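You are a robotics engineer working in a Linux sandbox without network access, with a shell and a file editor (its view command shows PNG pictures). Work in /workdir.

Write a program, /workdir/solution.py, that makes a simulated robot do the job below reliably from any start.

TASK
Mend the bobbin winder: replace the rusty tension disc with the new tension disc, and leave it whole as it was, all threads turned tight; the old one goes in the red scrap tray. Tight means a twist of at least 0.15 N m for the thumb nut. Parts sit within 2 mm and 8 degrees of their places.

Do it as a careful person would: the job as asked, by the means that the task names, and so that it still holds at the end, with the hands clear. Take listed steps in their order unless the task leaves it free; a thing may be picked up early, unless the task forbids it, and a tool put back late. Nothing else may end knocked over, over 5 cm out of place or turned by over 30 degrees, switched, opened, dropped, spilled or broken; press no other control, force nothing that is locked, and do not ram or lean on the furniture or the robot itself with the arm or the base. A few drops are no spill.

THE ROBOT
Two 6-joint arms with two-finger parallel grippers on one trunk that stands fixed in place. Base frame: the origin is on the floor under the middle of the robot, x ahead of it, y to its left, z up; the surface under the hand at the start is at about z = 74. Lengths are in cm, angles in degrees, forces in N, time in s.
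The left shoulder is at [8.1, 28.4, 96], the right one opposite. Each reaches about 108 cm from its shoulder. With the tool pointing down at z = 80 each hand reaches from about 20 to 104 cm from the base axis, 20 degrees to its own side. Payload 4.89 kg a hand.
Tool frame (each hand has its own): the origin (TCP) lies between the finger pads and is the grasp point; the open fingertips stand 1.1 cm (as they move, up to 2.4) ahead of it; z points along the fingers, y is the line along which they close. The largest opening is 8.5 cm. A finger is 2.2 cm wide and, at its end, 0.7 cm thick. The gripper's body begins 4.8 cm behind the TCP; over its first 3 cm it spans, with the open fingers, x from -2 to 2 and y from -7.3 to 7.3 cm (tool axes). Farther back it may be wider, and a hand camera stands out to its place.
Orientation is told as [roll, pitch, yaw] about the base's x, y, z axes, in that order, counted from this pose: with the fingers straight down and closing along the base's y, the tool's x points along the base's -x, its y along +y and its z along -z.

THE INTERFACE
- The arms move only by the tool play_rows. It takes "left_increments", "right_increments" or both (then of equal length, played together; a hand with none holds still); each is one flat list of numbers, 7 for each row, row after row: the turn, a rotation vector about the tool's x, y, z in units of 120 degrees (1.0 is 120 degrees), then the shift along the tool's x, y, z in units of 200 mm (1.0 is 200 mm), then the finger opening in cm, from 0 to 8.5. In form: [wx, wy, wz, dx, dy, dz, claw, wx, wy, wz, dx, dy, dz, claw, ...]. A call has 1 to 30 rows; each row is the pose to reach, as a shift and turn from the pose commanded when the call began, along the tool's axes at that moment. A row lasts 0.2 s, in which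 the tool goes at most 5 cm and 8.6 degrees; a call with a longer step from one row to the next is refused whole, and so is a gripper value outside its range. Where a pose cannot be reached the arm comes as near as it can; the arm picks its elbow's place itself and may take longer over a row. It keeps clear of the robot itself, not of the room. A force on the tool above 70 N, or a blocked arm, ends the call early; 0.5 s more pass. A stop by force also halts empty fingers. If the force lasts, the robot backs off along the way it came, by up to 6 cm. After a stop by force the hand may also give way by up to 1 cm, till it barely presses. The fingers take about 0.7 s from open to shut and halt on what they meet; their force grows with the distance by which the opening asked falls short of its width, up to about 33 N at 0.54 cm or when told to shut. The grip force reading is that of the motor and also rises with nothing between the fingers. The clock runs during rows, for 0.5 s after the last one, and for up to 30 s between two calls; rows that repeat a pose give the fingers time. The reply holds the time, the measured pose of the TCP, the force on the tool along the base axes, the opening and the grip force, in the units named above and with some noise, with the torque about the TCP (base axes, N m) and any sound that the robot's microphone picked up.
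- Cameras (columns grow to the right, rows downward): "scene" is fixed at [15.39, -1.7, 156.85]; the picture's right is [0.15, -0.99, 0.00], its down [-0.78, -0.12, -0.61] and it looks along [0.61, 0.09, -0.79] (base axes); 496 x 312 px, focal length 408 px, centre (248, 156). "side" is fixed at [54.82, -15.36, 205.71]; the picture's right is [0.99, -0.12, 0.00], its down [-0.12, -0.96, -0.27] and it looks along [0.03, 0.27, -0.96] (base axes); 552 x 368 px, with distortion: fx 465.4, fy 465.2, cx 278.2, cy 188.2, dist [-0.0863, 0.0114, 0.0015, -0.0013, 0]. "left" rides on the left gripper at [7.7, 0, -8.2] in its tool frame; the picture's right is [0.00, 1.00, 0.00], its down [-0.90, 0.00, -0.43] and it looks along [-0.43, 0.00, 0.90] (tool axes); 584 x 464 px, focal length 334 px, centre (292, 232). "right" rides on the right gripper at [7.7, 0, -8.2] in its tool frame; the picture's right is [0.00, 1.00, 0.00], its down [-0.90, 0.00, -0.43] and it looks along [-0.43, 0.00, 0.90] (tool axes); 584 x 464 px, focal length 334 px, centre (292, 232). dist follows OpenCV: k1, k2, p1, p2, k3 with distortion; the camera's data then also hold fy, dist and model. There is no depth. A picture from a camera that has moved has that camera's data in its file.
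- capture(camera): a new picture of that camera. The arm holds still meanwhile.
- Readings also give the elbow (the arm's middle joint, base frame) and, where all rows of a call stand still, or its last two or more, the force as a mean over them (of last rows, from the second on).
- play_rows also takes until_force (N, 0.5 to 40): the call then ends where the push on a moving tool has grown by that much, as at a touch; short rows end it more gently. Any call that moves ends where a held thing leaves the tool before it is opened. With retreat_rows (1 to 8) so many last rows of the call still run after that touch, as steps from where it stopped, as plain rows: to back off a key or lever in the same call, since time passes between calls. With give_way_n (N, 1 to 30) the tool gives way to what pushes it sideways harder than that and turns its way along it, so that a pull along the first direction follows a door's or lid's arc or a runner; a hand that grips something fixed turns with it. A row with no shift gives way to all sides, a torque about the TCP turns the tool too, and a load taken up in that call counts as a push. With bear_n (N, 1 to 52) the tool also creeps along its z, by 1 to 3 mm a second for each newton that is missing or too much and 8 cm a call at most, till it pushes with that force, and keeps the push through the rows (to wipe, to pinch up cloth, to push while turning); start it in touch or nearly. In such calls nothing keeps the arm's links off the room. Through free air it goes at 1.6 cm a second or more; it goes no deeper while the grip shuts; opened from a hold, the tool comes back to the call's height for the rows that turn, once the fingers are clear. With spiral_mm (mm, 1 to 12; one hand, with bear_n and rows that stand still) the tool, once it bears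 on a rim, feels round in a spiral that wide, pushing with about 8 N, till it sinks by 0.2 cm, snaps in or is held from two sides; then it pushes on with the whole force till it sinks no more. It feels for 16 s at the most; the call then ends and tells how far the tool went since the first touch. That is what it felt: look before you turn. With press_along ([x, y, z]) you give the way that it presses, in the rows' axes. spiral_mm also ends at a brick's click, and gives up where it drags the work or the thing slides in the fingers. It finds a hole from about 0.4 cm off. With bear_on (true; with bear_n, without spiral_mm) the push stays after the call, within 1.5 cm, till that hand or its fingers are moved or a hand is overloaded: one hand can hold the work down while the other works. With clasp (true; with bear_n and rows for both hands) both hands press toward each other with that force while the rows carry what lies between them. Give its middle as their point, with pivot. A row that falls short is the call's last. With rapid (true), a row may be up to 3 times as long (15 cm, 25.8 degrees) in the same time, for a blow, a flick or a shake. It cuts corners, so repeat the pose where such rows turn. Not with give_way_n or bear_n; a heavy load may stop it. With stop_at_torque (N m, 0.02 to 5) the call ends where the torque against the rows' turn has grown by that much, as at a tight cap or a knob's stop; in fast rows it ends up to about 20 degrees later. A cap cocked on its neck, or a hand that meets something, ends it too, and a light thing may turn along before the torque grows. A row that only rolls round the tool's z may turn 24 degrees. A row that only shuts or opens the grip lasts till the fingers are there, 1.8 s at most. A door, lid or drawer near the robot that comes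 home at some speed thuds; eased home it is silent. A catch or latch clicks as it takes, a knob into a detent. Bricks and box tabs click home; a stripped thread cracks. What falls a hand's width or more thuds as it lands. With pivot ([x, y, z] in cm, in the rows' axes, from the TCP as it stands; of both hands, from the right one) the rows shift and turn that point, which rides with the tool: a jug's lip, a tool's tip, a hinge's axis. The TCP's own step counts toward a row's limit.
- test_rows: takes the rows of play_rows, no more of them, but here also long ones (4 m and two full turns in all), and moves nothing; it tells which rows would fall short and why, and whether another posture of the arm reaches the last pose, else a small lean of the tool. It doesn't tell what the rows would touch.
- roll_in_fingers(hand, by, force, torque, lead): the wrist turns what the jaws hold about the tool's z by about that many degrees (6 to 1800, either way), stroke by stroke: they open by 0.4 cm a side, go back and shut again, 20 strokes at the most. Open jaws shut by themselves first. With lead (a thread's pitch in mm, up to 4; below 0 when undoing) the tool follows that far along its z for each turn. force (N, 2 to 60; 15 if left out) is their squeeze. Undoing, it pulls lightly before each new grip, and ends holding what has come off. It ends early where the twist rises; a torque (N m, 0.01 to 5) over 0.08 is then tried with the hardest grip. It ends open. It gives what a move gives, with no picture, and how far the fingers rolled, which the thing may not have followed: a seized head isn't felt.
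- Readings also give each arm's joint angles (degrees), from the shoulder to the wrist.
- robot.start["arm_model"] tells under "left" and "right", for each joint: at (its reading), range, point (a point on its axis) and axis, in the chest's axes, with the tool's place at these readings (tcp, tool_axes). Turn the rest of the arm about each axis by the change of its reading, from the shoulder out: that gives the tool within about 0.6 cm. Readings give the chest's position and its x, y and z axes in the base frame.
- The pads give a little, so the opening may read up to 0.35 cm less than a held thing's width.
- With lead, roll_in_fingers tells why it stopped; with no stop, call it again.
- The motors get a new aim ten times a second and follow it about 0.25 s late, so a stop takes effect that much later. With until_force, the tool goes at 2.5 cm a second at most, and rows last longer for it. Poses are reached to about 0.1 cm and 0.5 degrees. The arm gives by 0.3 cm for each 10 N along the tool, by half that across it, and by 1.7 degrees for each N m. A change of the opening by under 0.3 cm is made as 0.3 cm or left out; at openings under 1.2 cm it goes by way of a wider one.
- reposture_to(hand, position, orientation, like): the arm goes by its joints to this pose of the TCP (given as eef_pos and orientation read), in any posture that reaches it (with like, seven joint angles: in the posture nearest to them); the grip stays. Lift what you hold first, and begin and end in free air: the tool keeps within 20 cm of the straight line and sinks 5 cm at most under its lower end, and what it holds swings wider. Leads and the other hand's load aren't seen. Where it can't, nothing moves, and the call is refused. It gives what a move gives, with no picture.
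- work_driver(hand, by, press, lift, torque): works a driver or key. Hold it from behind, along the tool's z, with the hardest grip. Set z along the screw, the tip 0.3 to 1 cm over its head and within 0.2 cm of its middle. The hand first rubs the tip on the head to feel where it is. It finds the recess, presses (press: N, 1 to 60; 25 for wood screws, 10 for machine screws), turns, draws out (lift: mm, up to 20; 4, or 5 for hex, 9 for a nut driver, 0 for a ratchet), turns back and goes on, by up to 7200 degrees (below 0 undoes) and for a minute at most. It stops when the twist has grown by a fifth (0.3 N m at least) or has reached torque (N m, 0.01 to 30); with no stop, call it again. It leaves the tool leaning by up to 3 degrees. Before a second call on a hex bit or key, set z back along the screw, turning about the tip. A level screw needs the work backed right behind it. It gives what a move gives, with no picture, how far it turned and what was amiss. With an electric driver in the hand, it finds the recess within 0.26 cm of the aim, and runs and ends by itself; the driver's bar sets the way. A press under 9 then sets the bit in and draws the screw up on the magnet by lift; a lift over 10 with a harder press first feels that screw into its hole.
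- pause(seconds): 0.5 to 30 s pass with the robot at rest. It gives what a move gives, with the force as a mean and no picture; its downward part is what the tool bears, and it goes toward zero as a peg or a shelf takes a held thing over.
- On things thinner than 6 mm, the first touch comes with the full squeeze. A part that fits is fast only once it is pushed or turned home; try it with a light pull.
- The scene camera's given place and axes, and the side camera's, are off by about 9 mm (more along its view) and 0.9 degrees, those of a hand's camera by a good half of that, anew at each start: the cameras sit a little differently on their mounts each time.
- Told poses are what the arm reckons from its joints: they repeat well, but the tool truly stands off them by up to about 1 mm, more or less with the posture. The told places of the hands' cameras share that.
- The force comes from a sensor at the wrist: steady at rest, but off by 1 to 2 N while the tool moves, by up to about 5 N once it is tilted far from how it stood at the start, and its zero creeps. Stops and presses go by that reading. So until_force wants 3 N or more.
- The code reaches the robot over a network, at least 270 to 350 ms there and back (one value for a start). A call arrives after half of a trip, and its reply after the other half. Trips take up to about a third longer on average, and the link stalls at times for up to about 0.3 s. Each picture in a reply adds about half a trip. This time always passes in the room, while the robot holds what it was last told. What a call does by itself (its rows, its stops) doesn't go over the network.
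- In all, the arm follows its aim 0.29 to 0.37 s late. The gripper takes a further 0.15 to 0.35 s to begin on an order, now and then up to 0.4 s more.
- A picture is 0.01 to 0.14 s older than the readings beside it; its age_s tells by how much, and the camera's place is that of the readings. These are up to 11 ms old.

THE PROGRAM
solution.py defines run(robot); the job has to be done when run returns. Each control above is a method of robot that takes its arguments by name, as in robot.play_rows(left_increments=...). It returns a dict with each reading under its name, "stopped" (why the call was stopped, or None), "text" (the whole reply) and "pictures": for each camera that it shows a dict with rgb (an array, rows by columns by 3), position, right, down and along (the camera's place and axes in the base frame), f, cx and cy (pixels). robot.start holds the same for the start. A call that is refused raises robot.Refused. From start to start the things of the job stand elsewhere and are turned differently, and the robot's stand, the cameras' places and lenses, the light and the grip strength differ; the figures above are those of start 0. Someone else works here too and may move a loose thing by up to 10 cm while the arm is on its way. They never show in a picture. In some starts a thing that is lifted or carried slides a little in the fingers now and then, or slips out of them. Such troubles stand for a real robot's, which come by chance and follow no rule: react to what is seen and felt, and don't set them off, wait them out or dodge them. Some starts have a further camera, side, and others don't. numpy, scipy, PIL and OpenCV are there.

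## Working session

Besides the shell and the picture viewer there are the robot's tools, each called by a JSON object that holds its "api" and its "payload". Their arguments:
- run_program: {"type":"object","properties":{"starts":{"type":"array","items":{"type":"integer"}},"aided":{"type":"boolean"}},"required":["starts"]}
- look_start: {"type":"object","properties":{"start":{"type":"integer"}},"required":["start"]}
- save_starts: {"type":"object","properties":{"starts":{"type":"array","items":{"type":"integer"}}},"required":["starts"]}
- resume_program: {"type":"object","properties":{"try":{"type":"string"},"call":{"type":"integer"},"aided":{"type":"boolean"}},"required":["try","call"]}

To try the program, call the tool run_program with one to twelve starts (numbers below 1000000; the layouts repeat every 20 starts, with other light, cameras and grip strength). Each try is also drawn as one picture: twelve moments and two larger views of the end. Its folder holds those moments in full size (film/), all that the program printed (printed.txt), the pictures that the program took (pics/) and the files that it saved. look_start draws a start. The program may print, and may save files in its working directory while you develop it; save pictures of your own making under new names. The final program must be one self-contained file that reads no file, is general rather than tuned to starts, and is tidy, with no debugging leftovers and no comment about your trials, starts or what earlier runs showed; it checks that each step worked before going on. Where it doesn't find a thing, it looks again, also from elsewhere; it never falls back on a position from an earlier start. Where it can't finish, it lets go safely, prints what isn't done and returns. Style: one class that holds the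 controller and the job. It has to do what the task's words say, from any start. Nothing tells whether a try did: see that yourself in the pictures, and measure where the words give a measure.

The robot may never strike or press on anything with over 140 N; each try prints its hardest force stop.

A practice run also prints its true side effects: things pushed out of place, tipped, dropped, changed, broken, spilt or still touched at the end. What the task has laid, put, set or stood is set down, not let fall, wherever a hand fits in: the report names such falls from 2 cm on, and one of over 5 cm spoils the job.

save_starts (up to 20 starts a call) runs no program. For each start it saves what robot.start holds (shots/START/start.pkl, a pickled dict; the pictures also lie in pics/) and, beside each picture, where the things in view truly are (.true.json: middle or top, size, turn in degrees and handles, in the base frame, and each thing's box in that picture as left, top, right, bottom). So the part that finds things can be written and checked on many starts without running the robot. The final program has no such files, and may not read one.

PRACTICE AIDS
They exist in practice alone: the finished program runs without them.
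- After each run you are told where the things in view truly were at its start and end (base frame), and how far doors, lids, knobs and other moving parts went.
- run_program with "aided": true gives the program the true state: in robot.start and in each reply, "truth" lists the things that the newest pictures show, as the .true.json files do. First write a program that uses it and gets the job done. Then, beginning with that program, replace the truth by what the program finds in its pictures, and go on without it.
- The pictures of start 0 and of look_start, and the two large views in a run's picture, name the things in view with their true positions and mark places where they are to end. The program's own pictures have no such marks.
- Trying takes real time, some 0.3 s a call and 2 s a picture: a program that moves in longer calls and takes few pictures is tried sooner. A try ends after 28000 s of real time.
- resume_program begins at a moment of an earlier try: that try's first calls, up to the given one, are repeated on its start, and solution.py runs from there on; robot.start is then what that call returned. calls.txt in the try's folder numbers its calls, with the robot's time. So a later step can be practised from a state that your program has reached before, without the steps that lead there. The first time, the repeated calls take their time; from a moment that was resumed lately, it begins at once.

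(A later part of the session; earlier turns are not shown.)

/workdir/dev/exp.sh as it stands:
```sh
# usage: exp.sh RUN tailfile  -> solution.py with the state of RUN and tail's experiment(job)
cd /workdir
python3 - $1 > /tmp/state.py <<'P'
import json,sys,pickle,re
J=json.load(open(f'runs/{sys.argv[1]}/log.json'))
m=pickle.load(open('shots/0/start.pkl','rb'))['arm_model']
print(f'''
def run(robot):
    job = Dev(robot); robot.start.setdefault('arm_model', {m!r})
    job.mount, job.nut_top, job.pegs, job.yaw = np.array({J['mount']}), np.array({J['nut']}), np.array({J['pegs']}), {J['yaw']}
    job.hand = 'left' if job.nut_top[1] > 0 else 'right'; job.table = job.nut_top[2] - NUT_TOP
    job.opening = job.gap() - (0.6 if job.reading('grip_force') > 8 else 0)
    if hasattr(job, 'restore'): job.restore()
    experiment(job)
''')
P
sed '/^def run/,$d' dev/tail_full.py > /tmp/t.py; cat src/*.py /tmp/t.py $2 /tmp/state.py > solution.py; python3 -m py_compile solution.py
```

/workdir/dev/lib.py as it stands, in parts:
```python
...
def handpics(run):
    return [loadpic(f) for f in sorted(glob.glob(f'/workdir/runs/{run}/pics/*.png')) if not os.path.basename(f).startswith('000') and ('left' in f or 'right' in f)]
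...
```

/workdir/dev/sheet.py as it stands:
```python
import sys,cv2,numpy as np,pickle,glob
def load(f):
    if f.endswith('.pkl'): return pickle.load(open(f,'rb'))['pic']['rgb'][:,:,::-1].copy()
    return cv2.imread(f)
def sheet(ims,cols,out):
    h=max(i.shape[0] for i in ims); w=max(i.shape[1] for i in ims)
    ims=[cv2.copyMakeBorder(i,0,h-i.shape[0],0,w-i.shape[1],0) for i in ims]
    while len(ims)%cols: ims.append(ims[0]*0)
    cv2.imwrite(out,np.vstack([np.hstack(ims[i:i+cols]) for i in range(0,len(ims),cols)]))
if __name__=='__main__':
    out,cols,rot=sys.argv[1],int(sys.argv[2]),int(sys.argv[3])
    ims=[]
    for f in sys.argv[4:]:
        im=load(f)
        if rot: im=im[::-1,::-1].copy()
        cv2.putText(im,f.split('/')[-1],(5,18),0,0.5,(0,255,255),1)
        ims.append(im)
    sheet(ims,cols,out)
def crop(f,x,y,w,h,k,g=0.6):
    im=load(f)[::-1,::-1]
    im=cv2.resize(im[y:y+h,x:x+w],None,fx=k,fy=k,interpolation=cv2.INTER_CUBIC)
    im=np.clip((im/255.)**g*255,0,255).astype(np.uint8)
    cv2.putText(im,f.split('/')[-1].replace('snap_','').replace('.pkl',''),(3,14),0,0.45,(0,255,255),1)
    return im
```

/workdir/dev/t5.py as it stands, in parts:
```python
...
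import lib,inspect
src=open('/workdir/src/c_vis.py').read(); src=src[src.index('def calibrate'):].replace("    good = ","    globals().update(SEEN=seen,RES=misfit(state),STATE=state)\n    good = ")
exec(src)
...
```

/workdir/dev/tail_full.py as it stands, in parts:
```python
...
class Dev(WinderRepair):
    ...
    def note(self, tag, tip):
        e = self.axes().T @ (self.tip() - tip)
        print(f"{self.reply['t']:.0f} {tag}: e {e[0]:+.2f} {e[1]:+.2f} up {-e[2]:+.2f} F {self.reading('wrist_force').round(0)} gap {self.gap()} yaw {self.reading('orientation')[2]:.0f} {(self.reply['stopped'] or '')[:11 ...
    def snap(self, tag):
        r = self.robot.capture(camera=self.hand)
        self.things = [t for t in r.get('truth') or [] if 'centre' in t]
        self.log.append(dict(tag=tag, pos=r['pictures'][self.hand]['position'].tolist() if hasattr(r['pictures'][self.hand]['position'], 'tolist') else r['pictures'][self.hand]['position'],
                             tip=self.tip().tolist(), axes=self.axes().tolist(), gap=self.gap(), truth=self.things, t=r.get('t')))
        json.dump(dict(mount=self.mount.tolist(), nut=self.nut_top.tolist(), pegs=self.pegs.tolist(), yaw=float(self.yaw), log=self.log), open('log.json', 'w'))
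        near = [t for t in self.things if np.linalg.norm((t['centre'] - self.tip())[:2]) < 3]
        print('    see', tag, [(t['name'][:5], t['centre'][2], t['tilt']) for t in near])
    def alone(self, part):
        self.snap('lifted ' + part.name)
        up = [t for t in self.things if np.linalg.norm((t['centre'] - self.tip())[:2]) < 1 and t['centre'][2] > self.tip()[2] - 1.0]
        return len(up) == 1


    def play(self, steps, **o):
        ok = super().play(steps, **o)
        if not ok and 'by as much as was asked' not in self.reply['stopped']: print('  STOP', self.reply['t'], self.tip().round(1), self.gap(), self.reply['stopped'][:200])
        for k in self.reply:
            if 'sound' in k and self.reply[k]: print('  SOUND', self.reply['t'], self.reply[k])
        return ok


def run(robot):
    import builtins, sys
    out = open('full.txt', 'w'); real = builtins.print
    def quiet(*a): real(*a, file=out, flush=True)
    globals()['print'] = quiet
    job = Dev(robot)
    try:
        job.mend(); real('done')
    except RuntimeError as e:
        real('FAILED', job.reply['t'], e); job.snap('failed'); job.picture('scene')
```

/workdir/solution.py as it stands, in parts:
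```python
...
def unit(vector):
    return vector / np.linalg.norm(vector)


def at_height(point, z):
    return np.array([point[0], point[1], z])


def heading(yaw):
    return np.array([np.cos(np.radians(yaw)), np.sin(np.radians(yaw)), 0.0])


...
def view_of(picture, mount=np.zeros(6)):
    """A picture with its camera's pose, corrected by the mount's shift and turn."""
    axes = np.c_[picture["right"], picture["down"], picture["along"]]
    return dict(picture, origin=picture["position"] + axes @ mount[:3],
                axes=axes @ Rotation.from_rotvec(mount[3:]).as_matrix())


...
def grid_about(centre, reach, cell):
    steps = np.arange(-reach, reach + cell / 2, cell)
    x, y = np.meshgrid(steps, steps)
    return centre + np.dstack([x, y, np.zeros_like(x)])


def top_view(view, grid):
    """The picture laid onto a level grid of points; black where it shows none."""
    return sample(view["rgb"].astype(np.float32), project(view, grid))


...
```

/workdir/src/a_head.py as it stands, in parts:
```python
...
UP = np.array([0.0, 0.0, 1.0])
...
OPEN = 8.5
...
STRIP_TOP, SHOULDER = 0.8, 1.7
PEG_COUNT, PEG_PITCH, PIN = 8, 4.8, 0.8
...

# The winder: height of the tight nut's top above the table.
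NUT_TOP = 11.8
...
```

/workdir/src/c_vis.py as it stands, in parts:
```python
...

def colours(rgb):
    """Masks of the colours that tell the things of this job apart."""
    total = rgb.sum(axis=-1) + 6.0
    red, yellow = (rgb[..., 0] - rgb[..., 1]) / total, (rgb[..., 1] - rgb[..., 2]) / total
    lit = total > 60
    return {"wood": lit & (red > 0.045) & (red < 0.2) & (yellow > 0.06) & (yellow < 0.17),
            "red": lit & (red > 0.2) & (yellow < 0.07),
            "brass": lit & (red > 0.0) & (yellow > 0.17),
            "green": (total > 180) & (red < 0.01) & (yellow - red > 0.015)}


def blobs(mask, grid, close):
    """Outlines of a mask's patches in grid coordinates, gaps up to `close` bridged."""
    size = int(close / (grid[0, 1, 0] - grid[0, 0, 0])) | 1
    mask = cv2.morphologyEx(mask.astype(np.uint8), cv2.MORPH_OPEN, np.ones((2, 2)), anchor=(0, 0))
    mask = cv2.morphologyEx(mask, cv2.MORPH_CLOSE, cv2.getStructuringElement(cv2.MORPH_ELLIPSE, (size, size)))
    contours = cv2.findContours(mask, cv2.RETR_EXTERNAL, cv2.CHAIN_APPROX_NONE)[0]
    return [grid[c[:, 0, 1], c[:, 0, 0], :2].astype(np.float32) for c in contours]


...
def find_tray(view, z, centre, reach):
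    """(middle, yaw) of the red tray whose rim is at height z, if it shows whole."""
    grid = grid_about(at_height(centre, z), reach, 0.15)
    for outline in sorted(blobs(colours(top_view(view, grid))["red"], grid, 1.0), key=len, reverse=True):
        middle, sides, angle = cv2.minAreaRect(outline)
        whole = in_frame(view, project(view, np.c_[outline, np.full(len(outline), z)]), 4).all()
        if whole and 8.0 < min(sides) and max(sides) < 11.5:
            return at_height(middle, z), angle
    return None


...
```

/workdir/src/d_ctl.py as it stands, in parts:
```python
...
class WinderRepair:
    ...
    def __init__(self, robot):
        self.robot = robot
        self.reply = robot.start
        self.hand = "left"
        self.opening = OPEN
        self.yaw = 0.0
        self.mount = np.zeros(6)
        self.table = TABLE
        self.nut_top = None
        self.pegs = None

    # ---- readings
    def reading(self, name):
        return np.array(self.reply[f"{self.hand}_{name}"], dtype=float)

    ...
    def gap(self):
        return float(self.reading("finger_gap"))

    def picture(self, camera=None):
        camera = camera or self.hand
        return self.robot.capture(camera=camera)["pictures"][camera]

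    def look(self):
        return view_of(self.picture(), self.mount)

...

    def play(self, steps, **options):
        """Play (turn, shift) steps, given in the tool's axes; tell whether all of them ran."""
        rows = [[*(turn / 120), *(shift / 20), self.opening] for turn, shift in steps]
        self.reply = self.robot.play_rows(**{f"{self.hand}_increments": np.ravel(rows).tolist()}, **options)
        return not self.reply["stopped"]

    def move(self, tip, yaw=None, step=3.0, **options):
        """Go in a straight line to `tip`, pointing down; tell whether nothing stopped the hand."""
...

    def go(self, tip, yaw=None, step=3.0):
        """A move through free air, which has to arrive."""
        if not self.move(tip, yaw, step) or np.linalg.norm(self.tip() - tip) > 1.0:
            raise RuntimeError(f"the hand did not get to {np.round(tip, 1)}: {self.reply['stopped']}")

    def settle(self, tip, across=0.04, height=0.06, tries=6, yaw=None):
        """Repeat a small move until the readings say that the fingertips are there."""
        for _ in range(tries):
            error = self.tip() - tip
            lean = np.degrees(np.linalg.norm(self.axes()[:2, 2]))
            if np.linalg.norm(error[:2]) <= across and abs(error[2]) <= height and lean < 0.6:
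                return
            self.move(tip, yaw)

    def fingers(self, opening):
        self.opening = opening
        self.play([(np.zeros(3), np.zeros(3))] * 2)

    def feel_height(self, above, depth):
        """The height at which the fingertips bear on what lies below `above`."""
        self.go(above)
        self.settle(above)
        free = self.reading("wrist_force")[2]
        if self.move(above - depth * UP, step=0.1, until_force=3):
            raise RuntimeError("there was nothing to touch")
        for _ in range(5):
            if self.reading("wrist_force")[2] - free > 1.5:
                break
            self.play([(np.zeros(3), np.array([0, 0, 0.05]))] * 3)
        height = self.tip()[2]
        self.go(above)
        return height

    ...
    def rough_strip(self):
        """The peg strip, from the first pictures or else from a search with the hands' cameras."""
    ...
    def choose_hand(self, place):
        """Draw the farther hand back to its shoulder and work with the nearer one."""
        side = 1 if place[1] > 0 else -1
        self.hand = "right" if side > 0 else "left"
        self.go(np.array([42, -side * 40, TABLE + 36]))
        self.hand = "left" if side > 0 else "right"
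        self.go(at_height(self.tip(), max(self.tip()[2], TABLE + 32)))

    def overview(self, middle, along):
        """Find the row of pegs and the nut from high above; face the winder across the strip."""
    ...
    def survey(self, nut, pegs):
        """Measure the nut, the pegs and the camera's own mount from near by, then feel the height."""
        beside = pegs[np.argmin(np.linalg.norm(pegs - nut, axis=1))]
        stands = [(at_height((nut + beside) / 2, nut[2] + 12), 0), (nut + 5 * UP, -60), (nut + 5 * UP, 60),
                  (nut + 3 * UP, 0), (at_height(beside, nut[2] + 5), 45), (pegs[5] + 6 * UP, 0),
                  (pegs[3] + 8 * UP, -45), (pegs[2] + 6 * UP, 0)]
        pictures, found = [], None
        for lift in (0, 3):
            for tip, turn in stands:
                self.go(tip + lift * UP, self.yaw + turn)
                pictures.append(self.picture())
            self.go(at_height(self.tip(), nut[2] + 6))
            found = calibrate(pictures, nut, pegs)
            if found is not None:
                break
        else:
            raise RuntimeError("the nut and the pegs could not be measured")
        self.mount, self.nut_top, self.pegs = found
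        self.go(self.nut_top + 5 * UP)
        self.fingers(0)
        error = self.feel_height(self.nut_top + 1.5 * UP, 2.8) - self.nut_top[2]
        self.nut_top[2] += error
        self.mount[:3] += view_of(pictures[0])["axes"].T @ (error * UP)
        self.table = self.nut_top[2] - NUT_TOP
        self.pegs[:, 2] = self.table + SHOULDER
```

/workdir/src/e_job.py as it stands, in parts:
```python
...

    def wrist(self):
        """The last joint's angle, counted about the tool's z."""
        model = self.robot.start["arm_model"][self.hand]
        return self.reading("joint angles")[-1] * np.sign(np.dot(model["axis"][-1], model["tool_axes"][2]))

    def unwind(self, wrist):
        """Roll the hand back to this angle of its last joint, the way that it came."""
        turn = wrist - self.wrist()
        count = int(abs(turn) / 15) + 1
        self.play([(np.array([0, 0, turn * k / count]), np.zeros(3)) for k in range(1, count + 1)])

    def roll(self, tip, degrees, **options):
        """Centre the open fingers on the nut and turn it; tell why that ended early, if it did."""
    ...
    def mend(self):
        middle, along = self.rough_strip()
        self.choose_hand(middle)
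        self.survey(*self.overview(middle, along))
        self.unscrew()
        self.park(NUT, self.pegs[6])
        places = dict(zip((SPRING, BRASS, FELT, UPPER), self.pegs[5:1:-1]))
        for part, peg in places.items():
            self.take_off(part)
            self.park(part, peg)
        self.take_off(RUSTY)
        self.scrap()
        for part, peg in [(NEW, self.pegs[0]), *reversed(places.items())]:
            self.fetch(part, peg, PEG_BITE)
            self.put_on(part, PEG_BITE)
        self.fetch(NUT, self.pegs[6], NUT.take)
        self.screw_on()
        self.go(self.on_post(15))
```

```bash
cd /workdir; cp src/e_job.py dev/e_job_v1.txt; python3 - <<'E'
p='src/a_head.py'; s=open(p).read()
s=s[:s.index("# The winder: height")]+'''# The winder: heights above the table, and its box in the post's frame (along the strip, across it).
NUT_TOP, POST_TIP, WINDER_TOP = 11.8, 11.4, 5.3
NUT_RINGS = ((1.22, -0.8), (1.22, -0.1), (1.12, 0.0))
WINDER_BOX = (-13.0, 3.6), (-5.0, 5.0)
LANE = -8.2             # free table between the winder and the strip
THREAD, PITCH = 0.65, 0.1
TIGHT = 0.22            # N m

TRAY_FLOOR, TRAY_RIM = 0.4, 2.5

# A part of the stack. `foot` is its height in the stack. `take` and `give` are the fingertips'
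# heights over that as they take it off the post and as they let it go there; `bite` is theirs
# over its foot where nothing wider lies below it.
Part = namedtuple("Part", "name width foot take give bite tint peg")
NUT = Part("thumb nut", 2.46, 10.4, 0.4, 0.4 + THREAD, 0.4, "steel", 6)
SPRING = Part("spring", 1.8, 9.0, -0.02, 0.1, -0.3, "steel", 5)
BRASS = Part("brass washer", 2.26, 8.6, -0.2, -0.25, -0.3, "brass", 4)
FELT = Part("felt washer", 1.97, 8.2, 0.11, 0.1, -0.3, "felt", 3)
UPPER = Part("upper disc", 2.6, 7.9, -0.02, 0.0, -0.3, "steel", 2)
RUSTY = Part("rusty disc", 2.6, 7.6, -0.25, None, -0.3, "rust", 1)
NEW = Part("new disc", 2.6, 7.6, -0.25, -0.25, -0.3, "steel", 0)
BENEATH = {SPRING: "brass", BRASS: "felt", FELT: "steel", UPPER: "rust", RUSTY: "felt"}
POST, PEG, TRAY, LOOSE = "on the post", "on its peg", "in the tray", "loose"

# Shares of red over green and of green over blue in a colour's sum.
TINTS = {"steel": (0.0, 0.01), "brass": (0.13, 0.27), "felt": (0.52, -0.03),
         "rust": (0.22, 0.095), "wood": (0.11, 0.115), "tray": (0.35, 0.015)}
'''
open(p,'w').write(s)

p='src/c_vis.py'; s=open(p).read()
a=s.index("def colours("); b=s.index("def blobs(")
s=s[:a]+'''def chroma(rgb):
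    total = rgb.sum(axis=-1) + 6.0
    return (rgb[..., 0] - rgb[..., 1]) / total, (rgb[..., 1] - rgb[..., 2]) / total, total


def colours(rgb):
    """Masks of the colours that tell the things of this job apart."""
    red, yellow, total = chroma(rgb)
    lit = total > 60
    return {"wood": lit & (red > 0.045) & (red < 0.2) & (yellow > 0.06) & (yellow < 0.17),
            "red": lit & (red > 0.2) & (yellow < 0.07),
            "brass": lit & (red > 0.0) & (yellow > 0.17),
            "green": (total > 180) & (red < 0.01) & (yellow - red > 0.015)}


def tint(view, centre, spread=70):
    """What the face of a ring is made of, judged from its side toward the camera."""
    toward = view["origin"] - centre
    yaws = np.degrees(np.arctan2(toward[1], toward[0])) + np.linspace(-spread, spread, 15)
    face = np.array([[centre + radius * heading(yaw) for yaw in yaws] for radius in (0.65, 0.75, 0.85)])
    seen = np.median(chroma(top_view(view, face))[:2], axis=(1, 2))
    return min(TINTS, key=lambda name: np.linalg.norm(seen - TINTS[name]))


'''+s[b:]
open(p,'w').write(s)

p='src/d_ctl.py'; s=open(p).read()
s=s.replace('''        self.nut_top = None
        self.pegs = None
''','''        self.post = None
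        self.pegs = None
        self.tray = None
        self.references = []
        self.places = {**dict.fromkeys((NUT, SPRING, BRASS, FELT, UPPER, RUSTY), POST), NEW: PEG}
''')
s=s.replace('''    def picture(self, camera=None):''','''    def wrist(self):
        """The last joint's angle, counted about the tool's z."""
        model = self.robot.start["arm_model"][self.hand]
        return self.reading("joint angles")[-1] * np.sign(np.dot(model["axis"][-1], model["tool_axes"][2]))

    def said(self, words):
        return words in (self.reply["stopped"] or "")

    def holds(self, part):
        return abs(self.gap() - part.width) < 0.17 and self.reading("grip_force") > 8

    def picture(self, camera=None):''')
a=s.index("    def go("); b=s.index("    def settle(")
s=s[:a]+'''    def go(self, tip, yaw=None, step=3.0):
        """A move through free air, which has to arrive; tell whether nothing left the fingers."""
        arrived = self.move(tip, yaw, step) and np.linalg.norm(self.tip() - tip) < 1.0
        if not arrived and not self.said("left the tool"):
            raise RuntimeError(f"the hand did not get to {np.round(tip, 1)}: {self.reply['stopped']}")
        return arrived

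    def travel(self, tip, yaw=None):
        """Go to `tip` from above, clear of the winder."""
        clear, way = self.table + NUT_TOP + 3, [tip]
        if np.linalg.norm((self.tip() - tip)[:2]) > 0.8:
            way = [at_height(tip, max(clear, tip[2])), tip]
            if self.tip()[2] < clear - 0.5 and not self.go(at_height(self.tip(), clear), self.reading("orientation")[2]):
                return False
        return all(self.go(point, yaw) for point in way)

    def lower(self, tip, step=0.25, force=4, yaw=None):
        """Sink gently to `tip`, past mere brushes; tell whether the hand got there."""
        while True:
            height = self.tip()[2]
            if self.move(tip, yaw, step, until_force=force) or self.tip()[2] < tip[2] + 0.1:
                return True
            if self.tip()[2] > height - 0.08:
                return False

    def unwind(self, wrist):
        """Roll the hand back to this angle of its last joint, the way that it came."""
        turn = wrist - self.wrist()
        count = int(abs(turn) / 15) + 1
        self.play([(np.array([0, 0, turn * k / count]), np.zeros(3)) for k in range(1, count + 1)])

'''+s[b:]
a=s.index("        self.mount, self.nut_top, self.pegs = found")
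s=s[:a]+'''        self.mount, nut, self.pegs = found
        self.go(nut + 5 * UP)
        self.fingers(0)
        top = self.feel_height(nut + 1.5 * UP, 2.8)
        self.mount[:3] += view_of(pictures[0])["axes"].T @ ((top - nut[2]) * UP)
        self.table = top - NUT_TOP
        self.post = at_height(nut, self.table)
        self.pegs[:, 2] = self.table + SHOULDER

    def frame(self):
        """The post's frame: along the strip from the new disc's peg, across from the strip, and up."""
        along = unit(self.pegs[-1] - self.pegs[0])
        across = np.cross(UP, along)
        return np.c_[along, across * np.sign(across @ (self.post - self.pegs[0])), UP]

    def spot(self, along, across, height):
        return self.post + self.frame() @ [along, across, height]

    def look_round(self):
        """Views of the whole workplace from high above, always from the same stands."""
        self.travel(at_height(self.tip(), max(self.tip()[2], self.table + 18)))
        self.go(self.spot(0, -8, 30))
        for along, across, turn in ((8, -5, 0), (8, -24, 0), (-20, -24, 0), (-20, -5, 0), (-10, 3, 90)):
            self.move(self.spot(along, across, 30), self.yaw + turn)
            yield self.look()
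'''
open(p,'w').write(s)

open('src/e_job.py','w').write('''
    def aim_at_tray(self):
        """Bring the hand high over the middle of the tray, wherever that stands now."""
        for _ in range(6):
            found = None
            if self.tray is not None:
                if not self.travel(at_height(self.tray, self.table + 16)):
                    return
                found = find_tray(self.look(), self.table + TRAY_RIM, self.tray, 25)
                if found is not None and np.linalg.norm(found - self.tray) < 1.0:
                    self.tray = found
                    return
            self.tray = self.tray_in(self.look_round()) if found is None else found
        raise RuntimeError("the scrap tray was not found")

    def tray_in(self, views):
        found = (find_tray(view, self.table + TRAY_RIM, self.post, 55) for view in views)
        return next((middle for middle in found if middle is not None), None)

    # ---- taking parts

    def grip(self, part, tip, hover):
        """Close the fingers on a part, coming down from the height `hover`; tell whether they hold it."""
        self.travel(at_height(tip, hover))
        self.release(part)
        self.settle(at_height(tip, hover), 0.08, 0.3)
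        self.lower(tip + 0.15 * UP, 0.4)
        self.settle(tip, 0.05, 0.025, 8)
        self.fingers(part.width - 0.6)
        self.note("grip " + part.name, tip)
        return self.holds(part)

    def grip_on_post(self, part, change=0.0):
        return self.grip(part, self.spot(0, 0, part.foot + part.take + change), self.table + NUT_TOP + 1)

    def grip_on_peg(self, part):
        peg = self.pegs[part.peg]
        return self.grip(part, peg + part.bite * UP, peg[2] + 2.5)

    def release(self, part):
        self.fingers(part.width + 1.0)

    def lift(self, part, z):
        """Draw the held part straight up, minding a jam; tell whether it is still held."""
        for _ in range(3):
            if self.move(at_height(self.tip(), z), self.reading("orientation")[2], 0.35, until_force=15):
                return self.holds(part)
            if not self.holds(part):
                return False
        raise RuntimeError(f"the {part.name} is jammed")

    def roll(self, height, degrees, **options):
        """Centre the open fingers on the nut and turn it."""
        tip = self.spot(0, 0, NUT.foot + NUT.take + height)
        self.settle(tip, 0.06, 0.1, yaw=self.reading("orientation")[2])
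        self.reply = self.robot.roll_in_fingers(hand=self.hand, by=degrees, lead=np.sign(degrees) * PITCH * 10, **options)
        self.opening = NUT.width + (-0.6 if self.holds(NUT) else 1.0)
        self.note("roll", tip)

    def unscrew(self):
        """Turn the nut until it comes off, and lift it over the post's tip."""
        if not self.grip_on_post(NUT):
            return False
        self.release(NUT)
        wrist = self.wrist()
        for turn in range(12):
            self.roll(min(turn * PITCH, THREAD), -360, force=15 if turn else 30)
            if self.said("come off"):
                break
        else:
            raise RuntimeError("the thumb nut does not come off")
        self.lift(NUT, self.table + NUT_TOP + 1.3)
        self.unwind(wrist)
        return self.holds(NUT)

    def take_off(self, part):
        """Lift the topmost part over the post's tip, with none clinging to it."""
        change = 0.0
        for _ in range(8):
            if self.grip_on_post(part, change) and self.lift(part, self.table + POST_TIP - 0.8):
                self.snap("lifted " + part.name)
                if tint(self.look(), self.spot(0, 0, part.foot)) == BENEATH[part]:
                    return self.lift(part, self.table + POST_TIP + 1.0 + part.take)
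                self.lower(self.spot(0, 0, part.foot + part.take + change + 0.05), force=6)
                change = min(change + 0.04, 0.08)
                self.note("failed cling " + part.name, self.tip())
            else:
                change = max(change - 0.04, -0.12)
                self.note("failed hold " + part.name, self.tip())
            self.release(part)
        raise RuntimeError(f"the {part.name} could not be taken off by itself")

    def pick(self, part):
        """Take a part from where it is; give the fingertips' height over its foot, or None."""
        if self.places[part] == POST:
            return part.take if (self.unscrew() if part is NUT else self.take_off(part)) else None
        if self.places[part] == PEG:
            held = self.grip_on_peg(part) and self.lift(part, self.table + SHOULDER + PIN + 0.8 + part.bite)
            return part.bite if held else None
        return self.pick_up(part)

    # ---- setting parts down

    def carry(self, part, bite, goal):
        """Take a part between the post and its peg, low over the winder's top and the table."""
        along = (self.pegs[part.peg] - self.post) @ self.frame()[:, 0]
        high, middle, low = POST_TIP + 1.0, WINDER_TOP + 1.5, SHOULDER + PIN + 0.8
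        way = [self.spot(0, 0, high), self.spot(0, -3.3, high), self.spot(0, -3.6, middle), self.spot(0, LANE, middle),
               self.spot(0, LANE, low), self.spot(along, LANE, low), at_height(self.pegs[part.peg], self.table + low)]
        if self.places[part] == LOOSE:
            return self.travel(way[-1] + bite * UP) and self.holds(part)
        way = way[1:] if goal == PEG else way[-2::-1]
        return all(self.go(point + bite * UP, step=2.0) and self.holds(part) for point in way)

    def thread(self, part, entry, depth, enough):
        """Pass the held part over a pin's tip, which it meets with the fingertips at `entry`.

        The hand sinks by `depth` at most, and feels round for the pin if it is stopped short of `enough`.
        """
        for aside in (0.0, 0.5, -0.5):
            aim = entry + aside * heading(self.yaw)
            self.go(aim + 0.8 * UP)
            self.settle(aim + 0.8 * UP, 0.03, 0.1, 8)
            self.snap("over " + part.name)
            if self.holds(part) and self.lower(aim - min(depth, 1.3) * UP, 0.12, 5) and depth > 1.3:
                self.lower(at_height(self.tip(), entry[2] - depth), 0.3, 10)
            if self.holds(part) and entry[2] - self.tip()[2] < enough:
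                self.note("blocked " + part.name, entry)
                self.play([(np.zeros(3), np.zeros(3))] * 3, bear_n=5, spiral_mm=4)
                self.note("spiral " + part.name, entry)
            if not self.holds(part):
                return False
            if entry[2] - self.tip()[2] > enough or self.said("held from two sides"):
                self.note("threaded " + part.name, entry - depth * UP)
                return True
        return False

    def put_on_peg(self, part, bite):
        peg = self.pegs[part.peg]
        if not self.thread(part, peg + (PIN + bite) * UP, PIN + 0.4, 0.3):
            return False
        self.release(part)
        self.go(peg + 3 * UP)
        self.snap("on peg " + part.name)
        return tint(self.look(), peg + 0.35 * UP, 170) == part.tint

    def put_on_post(self, part, bite):
        depth = POST_TIP + bite - (part.foot + part.give)
        reach, enough = (depth + 0.5, 0.22) if part is NUT else (depth, depth - 0.8)
        if not self.thread(part, self.spot(0, 0, POST_TIP + bite), reach, enough):
            return False
        self.release(part)
        self.go(self.spot(0, 0, NUT_TOP + 2))
        self.snap("on post " + part.name)
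        return tint(self.look(), self.spot(0, 0, part.foot + (1.9 if part is NUT else 0.35))) == part.tint

    def put_in_tray(self, part):
        for _ in range(4):
            self.aim_at_tray()
            floor = at_height(self.tray, self.table + TRAY_FLOOR)
            if not (self.holds(part) and self.go(floor + 7 * UP)):
                return False
            self.lower(floor + 1.0 * UP, 0.5)
            self.lower(floor - 0.3 * UP, 0.12, 3)
            self.note("tray", floor)
            if self.holds(part) and -0.2 < self.tip()[2] - floor[2] < 0.8:
                self.release(part)
                self.go(floor + 8 * UP)
                return self.lies_in_tray(part)
            self.go(floor + 8 * UP)
        return False

    def lies_in_tray(self, part):
        self.aim_at_tray()
        self.snap("in tray")
        view = self.look()
        middles = grid_about(at_height(self.tray, self.table + TRAY_FLOOR + 0.2), 2.8, 0.4).reshape(-1, 3)
        return any(tint(view, middle, 170) == part.tint for middle in middles)

    def put(self, part, bite, goal):
        """Bring the held part to its goal and let go; tell whether it is seen there."""
        if goal == TRAY:
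            return self.put_in_tray(part)
        if not self.carry(part, bite, goal):
            return False
        return self.put_on_peg(part, bite) if goal == PEG else self.put_on_post(part, bite)

    def set_down(self):
        """Lay whatever is held on the free table in front of the winder."""
        self.travel(self.spot(-4, LANE, 3))
        self.lower(self.spot(-4, LANE, -0.3), 0.15, 3)
        self.fingers(min(self.gap() + 1.0, OPEN))
        self.go(self.spot(-4, LANE, 4))
''')
open('src/g_main.py','w').write('''
    # ---- the job

    def locate(self, part, goal):
        """Where a part is after something went wrong with it."""
        self.note("failed: locate " + part.name, self.tip())
        if self.holds(part):
            self.set_down()
            return LOOSE
        if goal == TRAY and self.lies_in_tray(part):
            return TRAY
        for place, grip in ((POST, self.grip_on_post), (PEG, self.grip_on_peg)):
            if place in (self.places[part], goal):
                found = grip(part)
                self.release(part)
                if found:
                    return place
        return LOOSE

    def bring(self, part, goal):
        """Move a part to its goal, however often it slips; a loose one goes by way of its peg."""
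        for _ in range(8):
            stage = PEG if self.places[part] == LOOSE and goal == POST else goal
            bite = self.pick(part)
            arrived = bite is not None and self.put(part, bite, stage)
            self.places[part] = stage if arrived else self.locate(part, stage)
            if self.places[part] == goal:
                return
        raise RuntimeError(f"the {part.name} could not be put {goal}")

    def tighten(self):
        """Run the nut down its thread; tell whether it is tight, and as low as it was at first."""
        self.travel(self.spot(0, 0, NUT_TOP + 2))
        self.release(NUT)
        self.lower(self.spot(0, 0, NUT.foot + NUT.give))
        wrist = self.wrist()
        for turn in range(12):
            self.roll(max(THREAD - turn * PITCH, 0), 360, force=15, torque=TIGHT)
            tight = self.said("torque asked")
            if tight:
                break
        self.go(self.spot(0, 0, NUT_TOP + 3), self.reading("orientation")[2])
        self.unwind(wrist)
        self.fingers(0)
        top = self.feel_height(self.spot(0, 0, NUT_TOP + 1.5), 2.0)
        self.note(f"nut top {top - self.table - NUT_TOP:.2f}", self.tip())
        return tight and abs(top - self.table - NUT_TOP) < 0.18

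    def mend(self):
        middle, along = self.rough_strip()
        self.choose_hand(middle)
        self.survey(*self.overview(middle, along))
        self.references = list(self.look_round())
        self.tray = self.tray_in(self.references)
        for part in (NUT, SPRING, BRASS, FELT, UPPER):
            self.bring(part, PEG)
        self.bring(RUSTY, TRAY)
        for part in (NEW, UPPER, FELT, BRASS, SPRING, NUT):
            self.bring(part, POST)
        for _ in range(2):
            if self.tighten():
                return
            self.bring(NUT, PEG)
            self.bring(NUT, POST)
        if not self.tighten():
            raise RuntimeError("the thumb nut does not run down tight")
''')
open('src/f_loose.py','w').write('''
    def pick_up(self, part):
        self.fingers(0)
        list(self.look_round())
        raise RuntimeError("lost " + part.name)
''')
p='src/c_vis.py'; s=open(p).read()
s=s.replace('"""(middle, yaw) of the red tray','"""The middle of the red tray').replace("middle, sides, angle = cv2.minAreaRect(outline)\n        whole","middle, sides, _ = cv2.minAreaRect(outline)\n        whole").replace("return at_height(middle, z), angle","return at_height(middle, z)")
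open(p,'w').write(s)
p='src/g_main.py'; s=open(p).read()
s=s.replace("        self.references = list","        self.references = list").replace("self.survey(*self.overview(middle, along))\n","self.survey(*self.overview(middle, along))\n")
open(p,'w').write(s)
p='dev/tail_full.py'; s=open(p).read()
a=s.index("    def alone("); b=s.index("    def play(")
s=s[:a]+s[b:]
s=s.replace("nut=self.nut_top.tolist()","nut=self.spot(0, 0, NUT_TOP).tolist()").replace("job.mend(); real('done')","job.mend(); job.go(job.spot(0, -5, 25)); job.snap('end'); real('done')")
s=s.replace("        if tag == 'roll'","        if tag == 'roll'").replace("    def snap(self, tag):","        for k in self.reply:\n            if 'sound' in k and self.reply[k]: print('  SOUND', self.reply['t'], self.reply[k])\n    def snap(self, tag):")
open(p,'w').write(s)
p='dev/exp.sh'; s=open(p).read()
s=s.replace("job.mount, job.nut_top,","job.mount, top,").replace("'left' if job.nut_top[1] > 0 else 'right'; job.table = job.nut_top[2] - NUT_TOP","'left' if top[1] > 0 else 'right'; job.table = top[2] - NUT_TOP; job.post = at_height(top, job.table)")
open(p,'w').write(s)
E
sh dev/build.sh dev/tail_full.py; python3 -m pyflakes solution.py 2>&1 | head; cat dev/tail_full.py | head -24
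```

```text
python3.13: No module named pyflakes
import json
class Dev(WinderRepair):
    log = []
    def note(self, tag, tip):
        e = self.axes().T @ (self.tip() - tip)
        print(f"{self.reply['t']:.0f} {tag}: e {e[0]:+.2f} {e[1]:+.2f} up {-e[2]:+.2f} F {self.reading('wrist_force').round(0)} gap {self.gap()} yaw {self.reading('orientation')[2]:.0f} {(self.reply['stopped'] or '')[:110 if 'as much as' not in (self.reply['stopped'] or '') else 17]}")
        for k in self.reply:
            if 'sound' in k and self.reply[k]: print('  SOUND', self.reply['t'], self.reply[k])
    def snap(self, tag):
        r = self.robot.capture(camera=self.hand)
        self.things = [t for t in r.get('truth') or [] if 'centre' in t]
        self.log.append(dict(tag=tag, pos=r['pictures'][self.hand]['position'].tolist() if hasattr(r['pictures'][self.hand]['position'], 'tolist') else r['pictures'][self.hand]['position'],
                             tip=self.tip().tolist(), axes=self.axes().tolist(), gap=self.gap(), truth=self.things, t=r.get('t')))
        json.dump(dict(mount=self.mount.tolist(), nut=self.spot(0, 0, NUT_TOP).tolist(), pegs=self.pegs.tolist(), yaw=float(self.yaw), log=self.log), open('log.json', 'w'))
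        near = [t for t in self.things if np.linalg.norm((t['centre'] - self.tip())[:2]) < 3]
        print('    see', tag, [(t['name'][:5], t['centre'][2], t['tilt']) for t in near])
    def play(self, steps, **o):
        ok = super().play(steps, **o)
        if not ok and 'by as much as was asked' not in self.reply['stopped']: print('  STOP', self.reply['t'], self.tip().round(1), self.gap(), self.reply['stopped'][:200])
        for k in self.reply:
            if 'sound' in k and self.reply[k]: print('  SOUND', self.reply['t'], self.reply[k])
        return ok
```

{"api": "run_program", "payload": {"starts": [19,16], "aided": true}}

```text
start 19: the program ran to its end; ended at 1195 s after 459 calls; force stops 0; side effects: none; picture: runs/015_start19/film.png
truly, at the start (base frame, cm): tension disc middle [48.2, -25.5, 75.9], turned 180.0 degrees; tension disc middle [69.8, -39.0, 82.0], turned 180.0 degrees; brass washer middle [69.8, -39.0, 82.8], turned 180.0 degrees; tension spring middle [69.8, -39.0, 83.7], turned 180.0 degrees; thumb nut middle [69.8, -39.0, 85.1], turned 180.0 degrees; rusty tension disc middle [69.8, -39.0, 81.7], turned 180.0 degrees; red scrap tray top [46.8, -42.0, 74.4], turned -99.0 degrees; scrap tray middle [46.8, -42.0, 75.2], turned 171.0 degrees; winder leaflet middle [67.7, -61.5, 87.3], turned 175.0 degrees
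truly, at the end (base frame, cm): 
done

start 16: the program ran to its end; ended at 403 s after 124 calls; force stops 0; side effects: none; picture: runs/015_start16/film.png
truly, at the start (base frame, cm): tension disc middle [48.6, 5.4, 75.9], turned -135.0 degrees; tension disc middle [73.4, 11.2, 82.0], turned -135.0 degrees; felt washer middle [73.4, 11.2, 82.4], turned -135.0 degrees; brass washer middle [73.4, 11.2, 82.8], turned -135.0 degrees; tension spring middle [73.4, 11.2, 83.7], turned -135.0 degrees; thumb nut middle [73.4, 11.2, 85.1], turned -135.0 degrees; rusty tension disc middle [73.4, 11.2, 81.7], turned -135.0 degrees; red scrap tray top [54.8, -2.5, 74.4], turned -69.0 degrees; winder leaflet middle [86.8, -11.8, 87.3], turned -145.0 degrees; scrap tray middle [54.8, -2.5, 75.2], turned -159.0 degrees
truly, at the end (base frame, cm): tension disc middle [48.6, 5.4, 75.9], turned -135.0 degrees; tension disc middle [73.4, 11.2, 82.0], turned -135.0 degrees; brass washer middle [73.4, 11.2, 82.8], turned -135.0 degrees; tension spring middle [73.4, 11.2, 83.7], turned -135.0 degrees; thumb nut middle [67.5, 17.8, 75.3], turned -2.0 degrees; rusty tension disc middle [73.4, 11.2, 81.7], turned -135.0 degrees; red scrap tray top [54.8, -2.5, 74.4], turned -69.0 degrees; winder leaflet middle [86.8, -11.8, 87.3], turned -145.0 degrees; scrap tray middle [54.8, -2.5, 75.2], turned -159.0 degrees
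FAILED 401.5 lost thumb nut
```

```bash
cd /workdir; tail -8 runs/015_start16/full.txt | cut -c1-170;  python3 -c "
import json; print([t for t in json.load(open('runs/015_start16/log.json'))['log'][-1]['truth'] if 'nut' in t['name']])"; awk '$2>335 && $2<365' runs/015_start16/calls.txt | tr '\n' ';'; grep -E "threaded|block|spiral|fail|tray|nut top|see end|SOUND" runs/015_start19/full.txt | cut -c1-140
```

```text
306 roll: e -0.05 +0.06 up +0.05 F [-0.  0. -1.] gap 3.81 yaw 136 
324 roll: e -0.06 +0.05 up +0.54 F [-1.  0.  1.] gap 2.48 yaw 136 it has come off its thread and is still held
  STOP 335.9 [67.6 16.9 77.7] 1.79 stopped in row 3 (left hand): the held thing left the tool; the commanded pose is now the measured one
336 failed: locate thumb nut: e +0.00 +0.00 up -0.00 F [-0.  0. -0.] gap 1.79 yaw -44 stopped in row 3 (left hand): the held thing left the tool; the commanded pose is no
358 grip thumb nut: e -0.02 +0.09 up -0.07 F [-1.  0. -0.] gap 1.89 yaw -44 
379 grip thumb nut: e -0.04 -0.03 up -0.02 F [-1. -0.  0.] gap 1.89 yaw -44 
  STOP 383.9 [68.9 25.7 82.8] 0.0 stopped in row 3 (left hand): the held thing left the tool; the commanded pose is now the measured one
    see failed []
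[{'name': 'thumb nut', 'centre': [67.5, 17.8, 75.3], 'size': [2.5, 2.5, 1.4], 'yaw': -2.0, 'tilt': 90, 'foot_top_z': [73.7, 76.8]}]
79 335.9 s play_rows;80 337.8 s play_rows;81 339.5 s play_rows;82 340.8 s play_rows;83 342.5 s play_rows;84 343.7 s play_rows;85 345.8 s play_rows;86 347.1 s play_rows;87 348.4 s play_rows;88 349.6 s play_rows;89 350.9 s play_rows;90 352.2 s play_rows;91 353.5 s play_rows;92 354.8 s play_rows;93 356.0 s play_rows;94 357.7 s play_rows;95 359.4 s play_rows;96 360.9 s play_rows;97 363.1 s play_rows;370 threaded thumb nut: e +0.00 -0.00 up +0.48 F [1. 0. 2.] gap 2.48 yaw -90 stopped in row 4 
425 threaded spring: e +0.01 +0.01 up +0.46 F [2. 1. 2.] gap 1.84 yaw -90 stopped in row 4 
474 threaded brass washer: e -0.02 +0.03 up +0.43 F [2. 0. 2.] gap 2.28 yaw -90 stopped in row 4 
522 threaded felt washer: e +0.01 +0.04 up +0.40 F [1. 1. 2.] gap 2.01 yaw -90 stopped in row 5 
575 threaded upper disc: e -0.01 +0.05 up +0.38 F [2. 1. 1.] gap 2.6 yaw -90 stopped in row 4 
627 tray: e +0.02 -0.06 up +0.01 F [2. 0. 0.] gap 2.6 yaw -90 stopped in row 3 
    see in tray []
691 threaded new disc: e +0.00 +0.06 up +0.01 F [1. 0. 0.] gap 2.6 yaw -90 
739 threaded upper disc: e -0.06 +0.04 up +0.04 F [ 4. -2.  2.] gap 2.6 yaw -90 
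794 threaded felt washer: e -0.00 +0.05 up -0.03 F [ 3. -1.  1.] gap 2.01 yaw -90 
846 threaded brass washer: e -0.00 +0.05 up +0.09 F [4. 2. 2.] gap 2.28 yaw -90 
894 threaded spring: e +0.01 +0.01 up -0.06 F [ 3. -2.  0.] gap 1.84 yaw -90 
935 threaded thumb nut: e +0.02 +0.11 up +0.48 F [2. 1. 0.] gap 2.45 yaw -90 stopped in row 5 
1192 nut top -0.02: e +0.00 +0.00 up -0.00 F [2. 0. 0.] gap 0.0 yaw -90 
    see end []
```

```bash
cd /workdir
cat > dev/t11.py <<'E'
from lib import *
P=handpics('015_start16'); print([p['file'][-12:] for p in P])
ref,now=P[11:16],P[-6:-1]
ims=[p['rgb'][::-1,::-1,::-1].copy() for p in now]
d=np.abs(ref[0]['rgb'].astype(int)-now[0]['rgb']).astype('u1'); ims.append(np.clip(d.astype(int)*4,0,255).astype('u1')[::-1,::-1,::-1].copy())
sheet(ims,3,'/workdir/v/a.png')
E
cd dev; python3 t11.py
```

```text
['005_left.png', '007_left.png', '010_left.png', '012_left.png', '015_left.png', '018_left.png', '020_left.png', '023_left.png', '025_left.png', '028_left.png', '030_left.png', '053_left.png', '056_left.png', '058_left.png', '061_left.png', '063_left.png', '140_left.png', '142_left.png', '144_left.png', '146_left.png', '149_left.png', '150_left.png']
```

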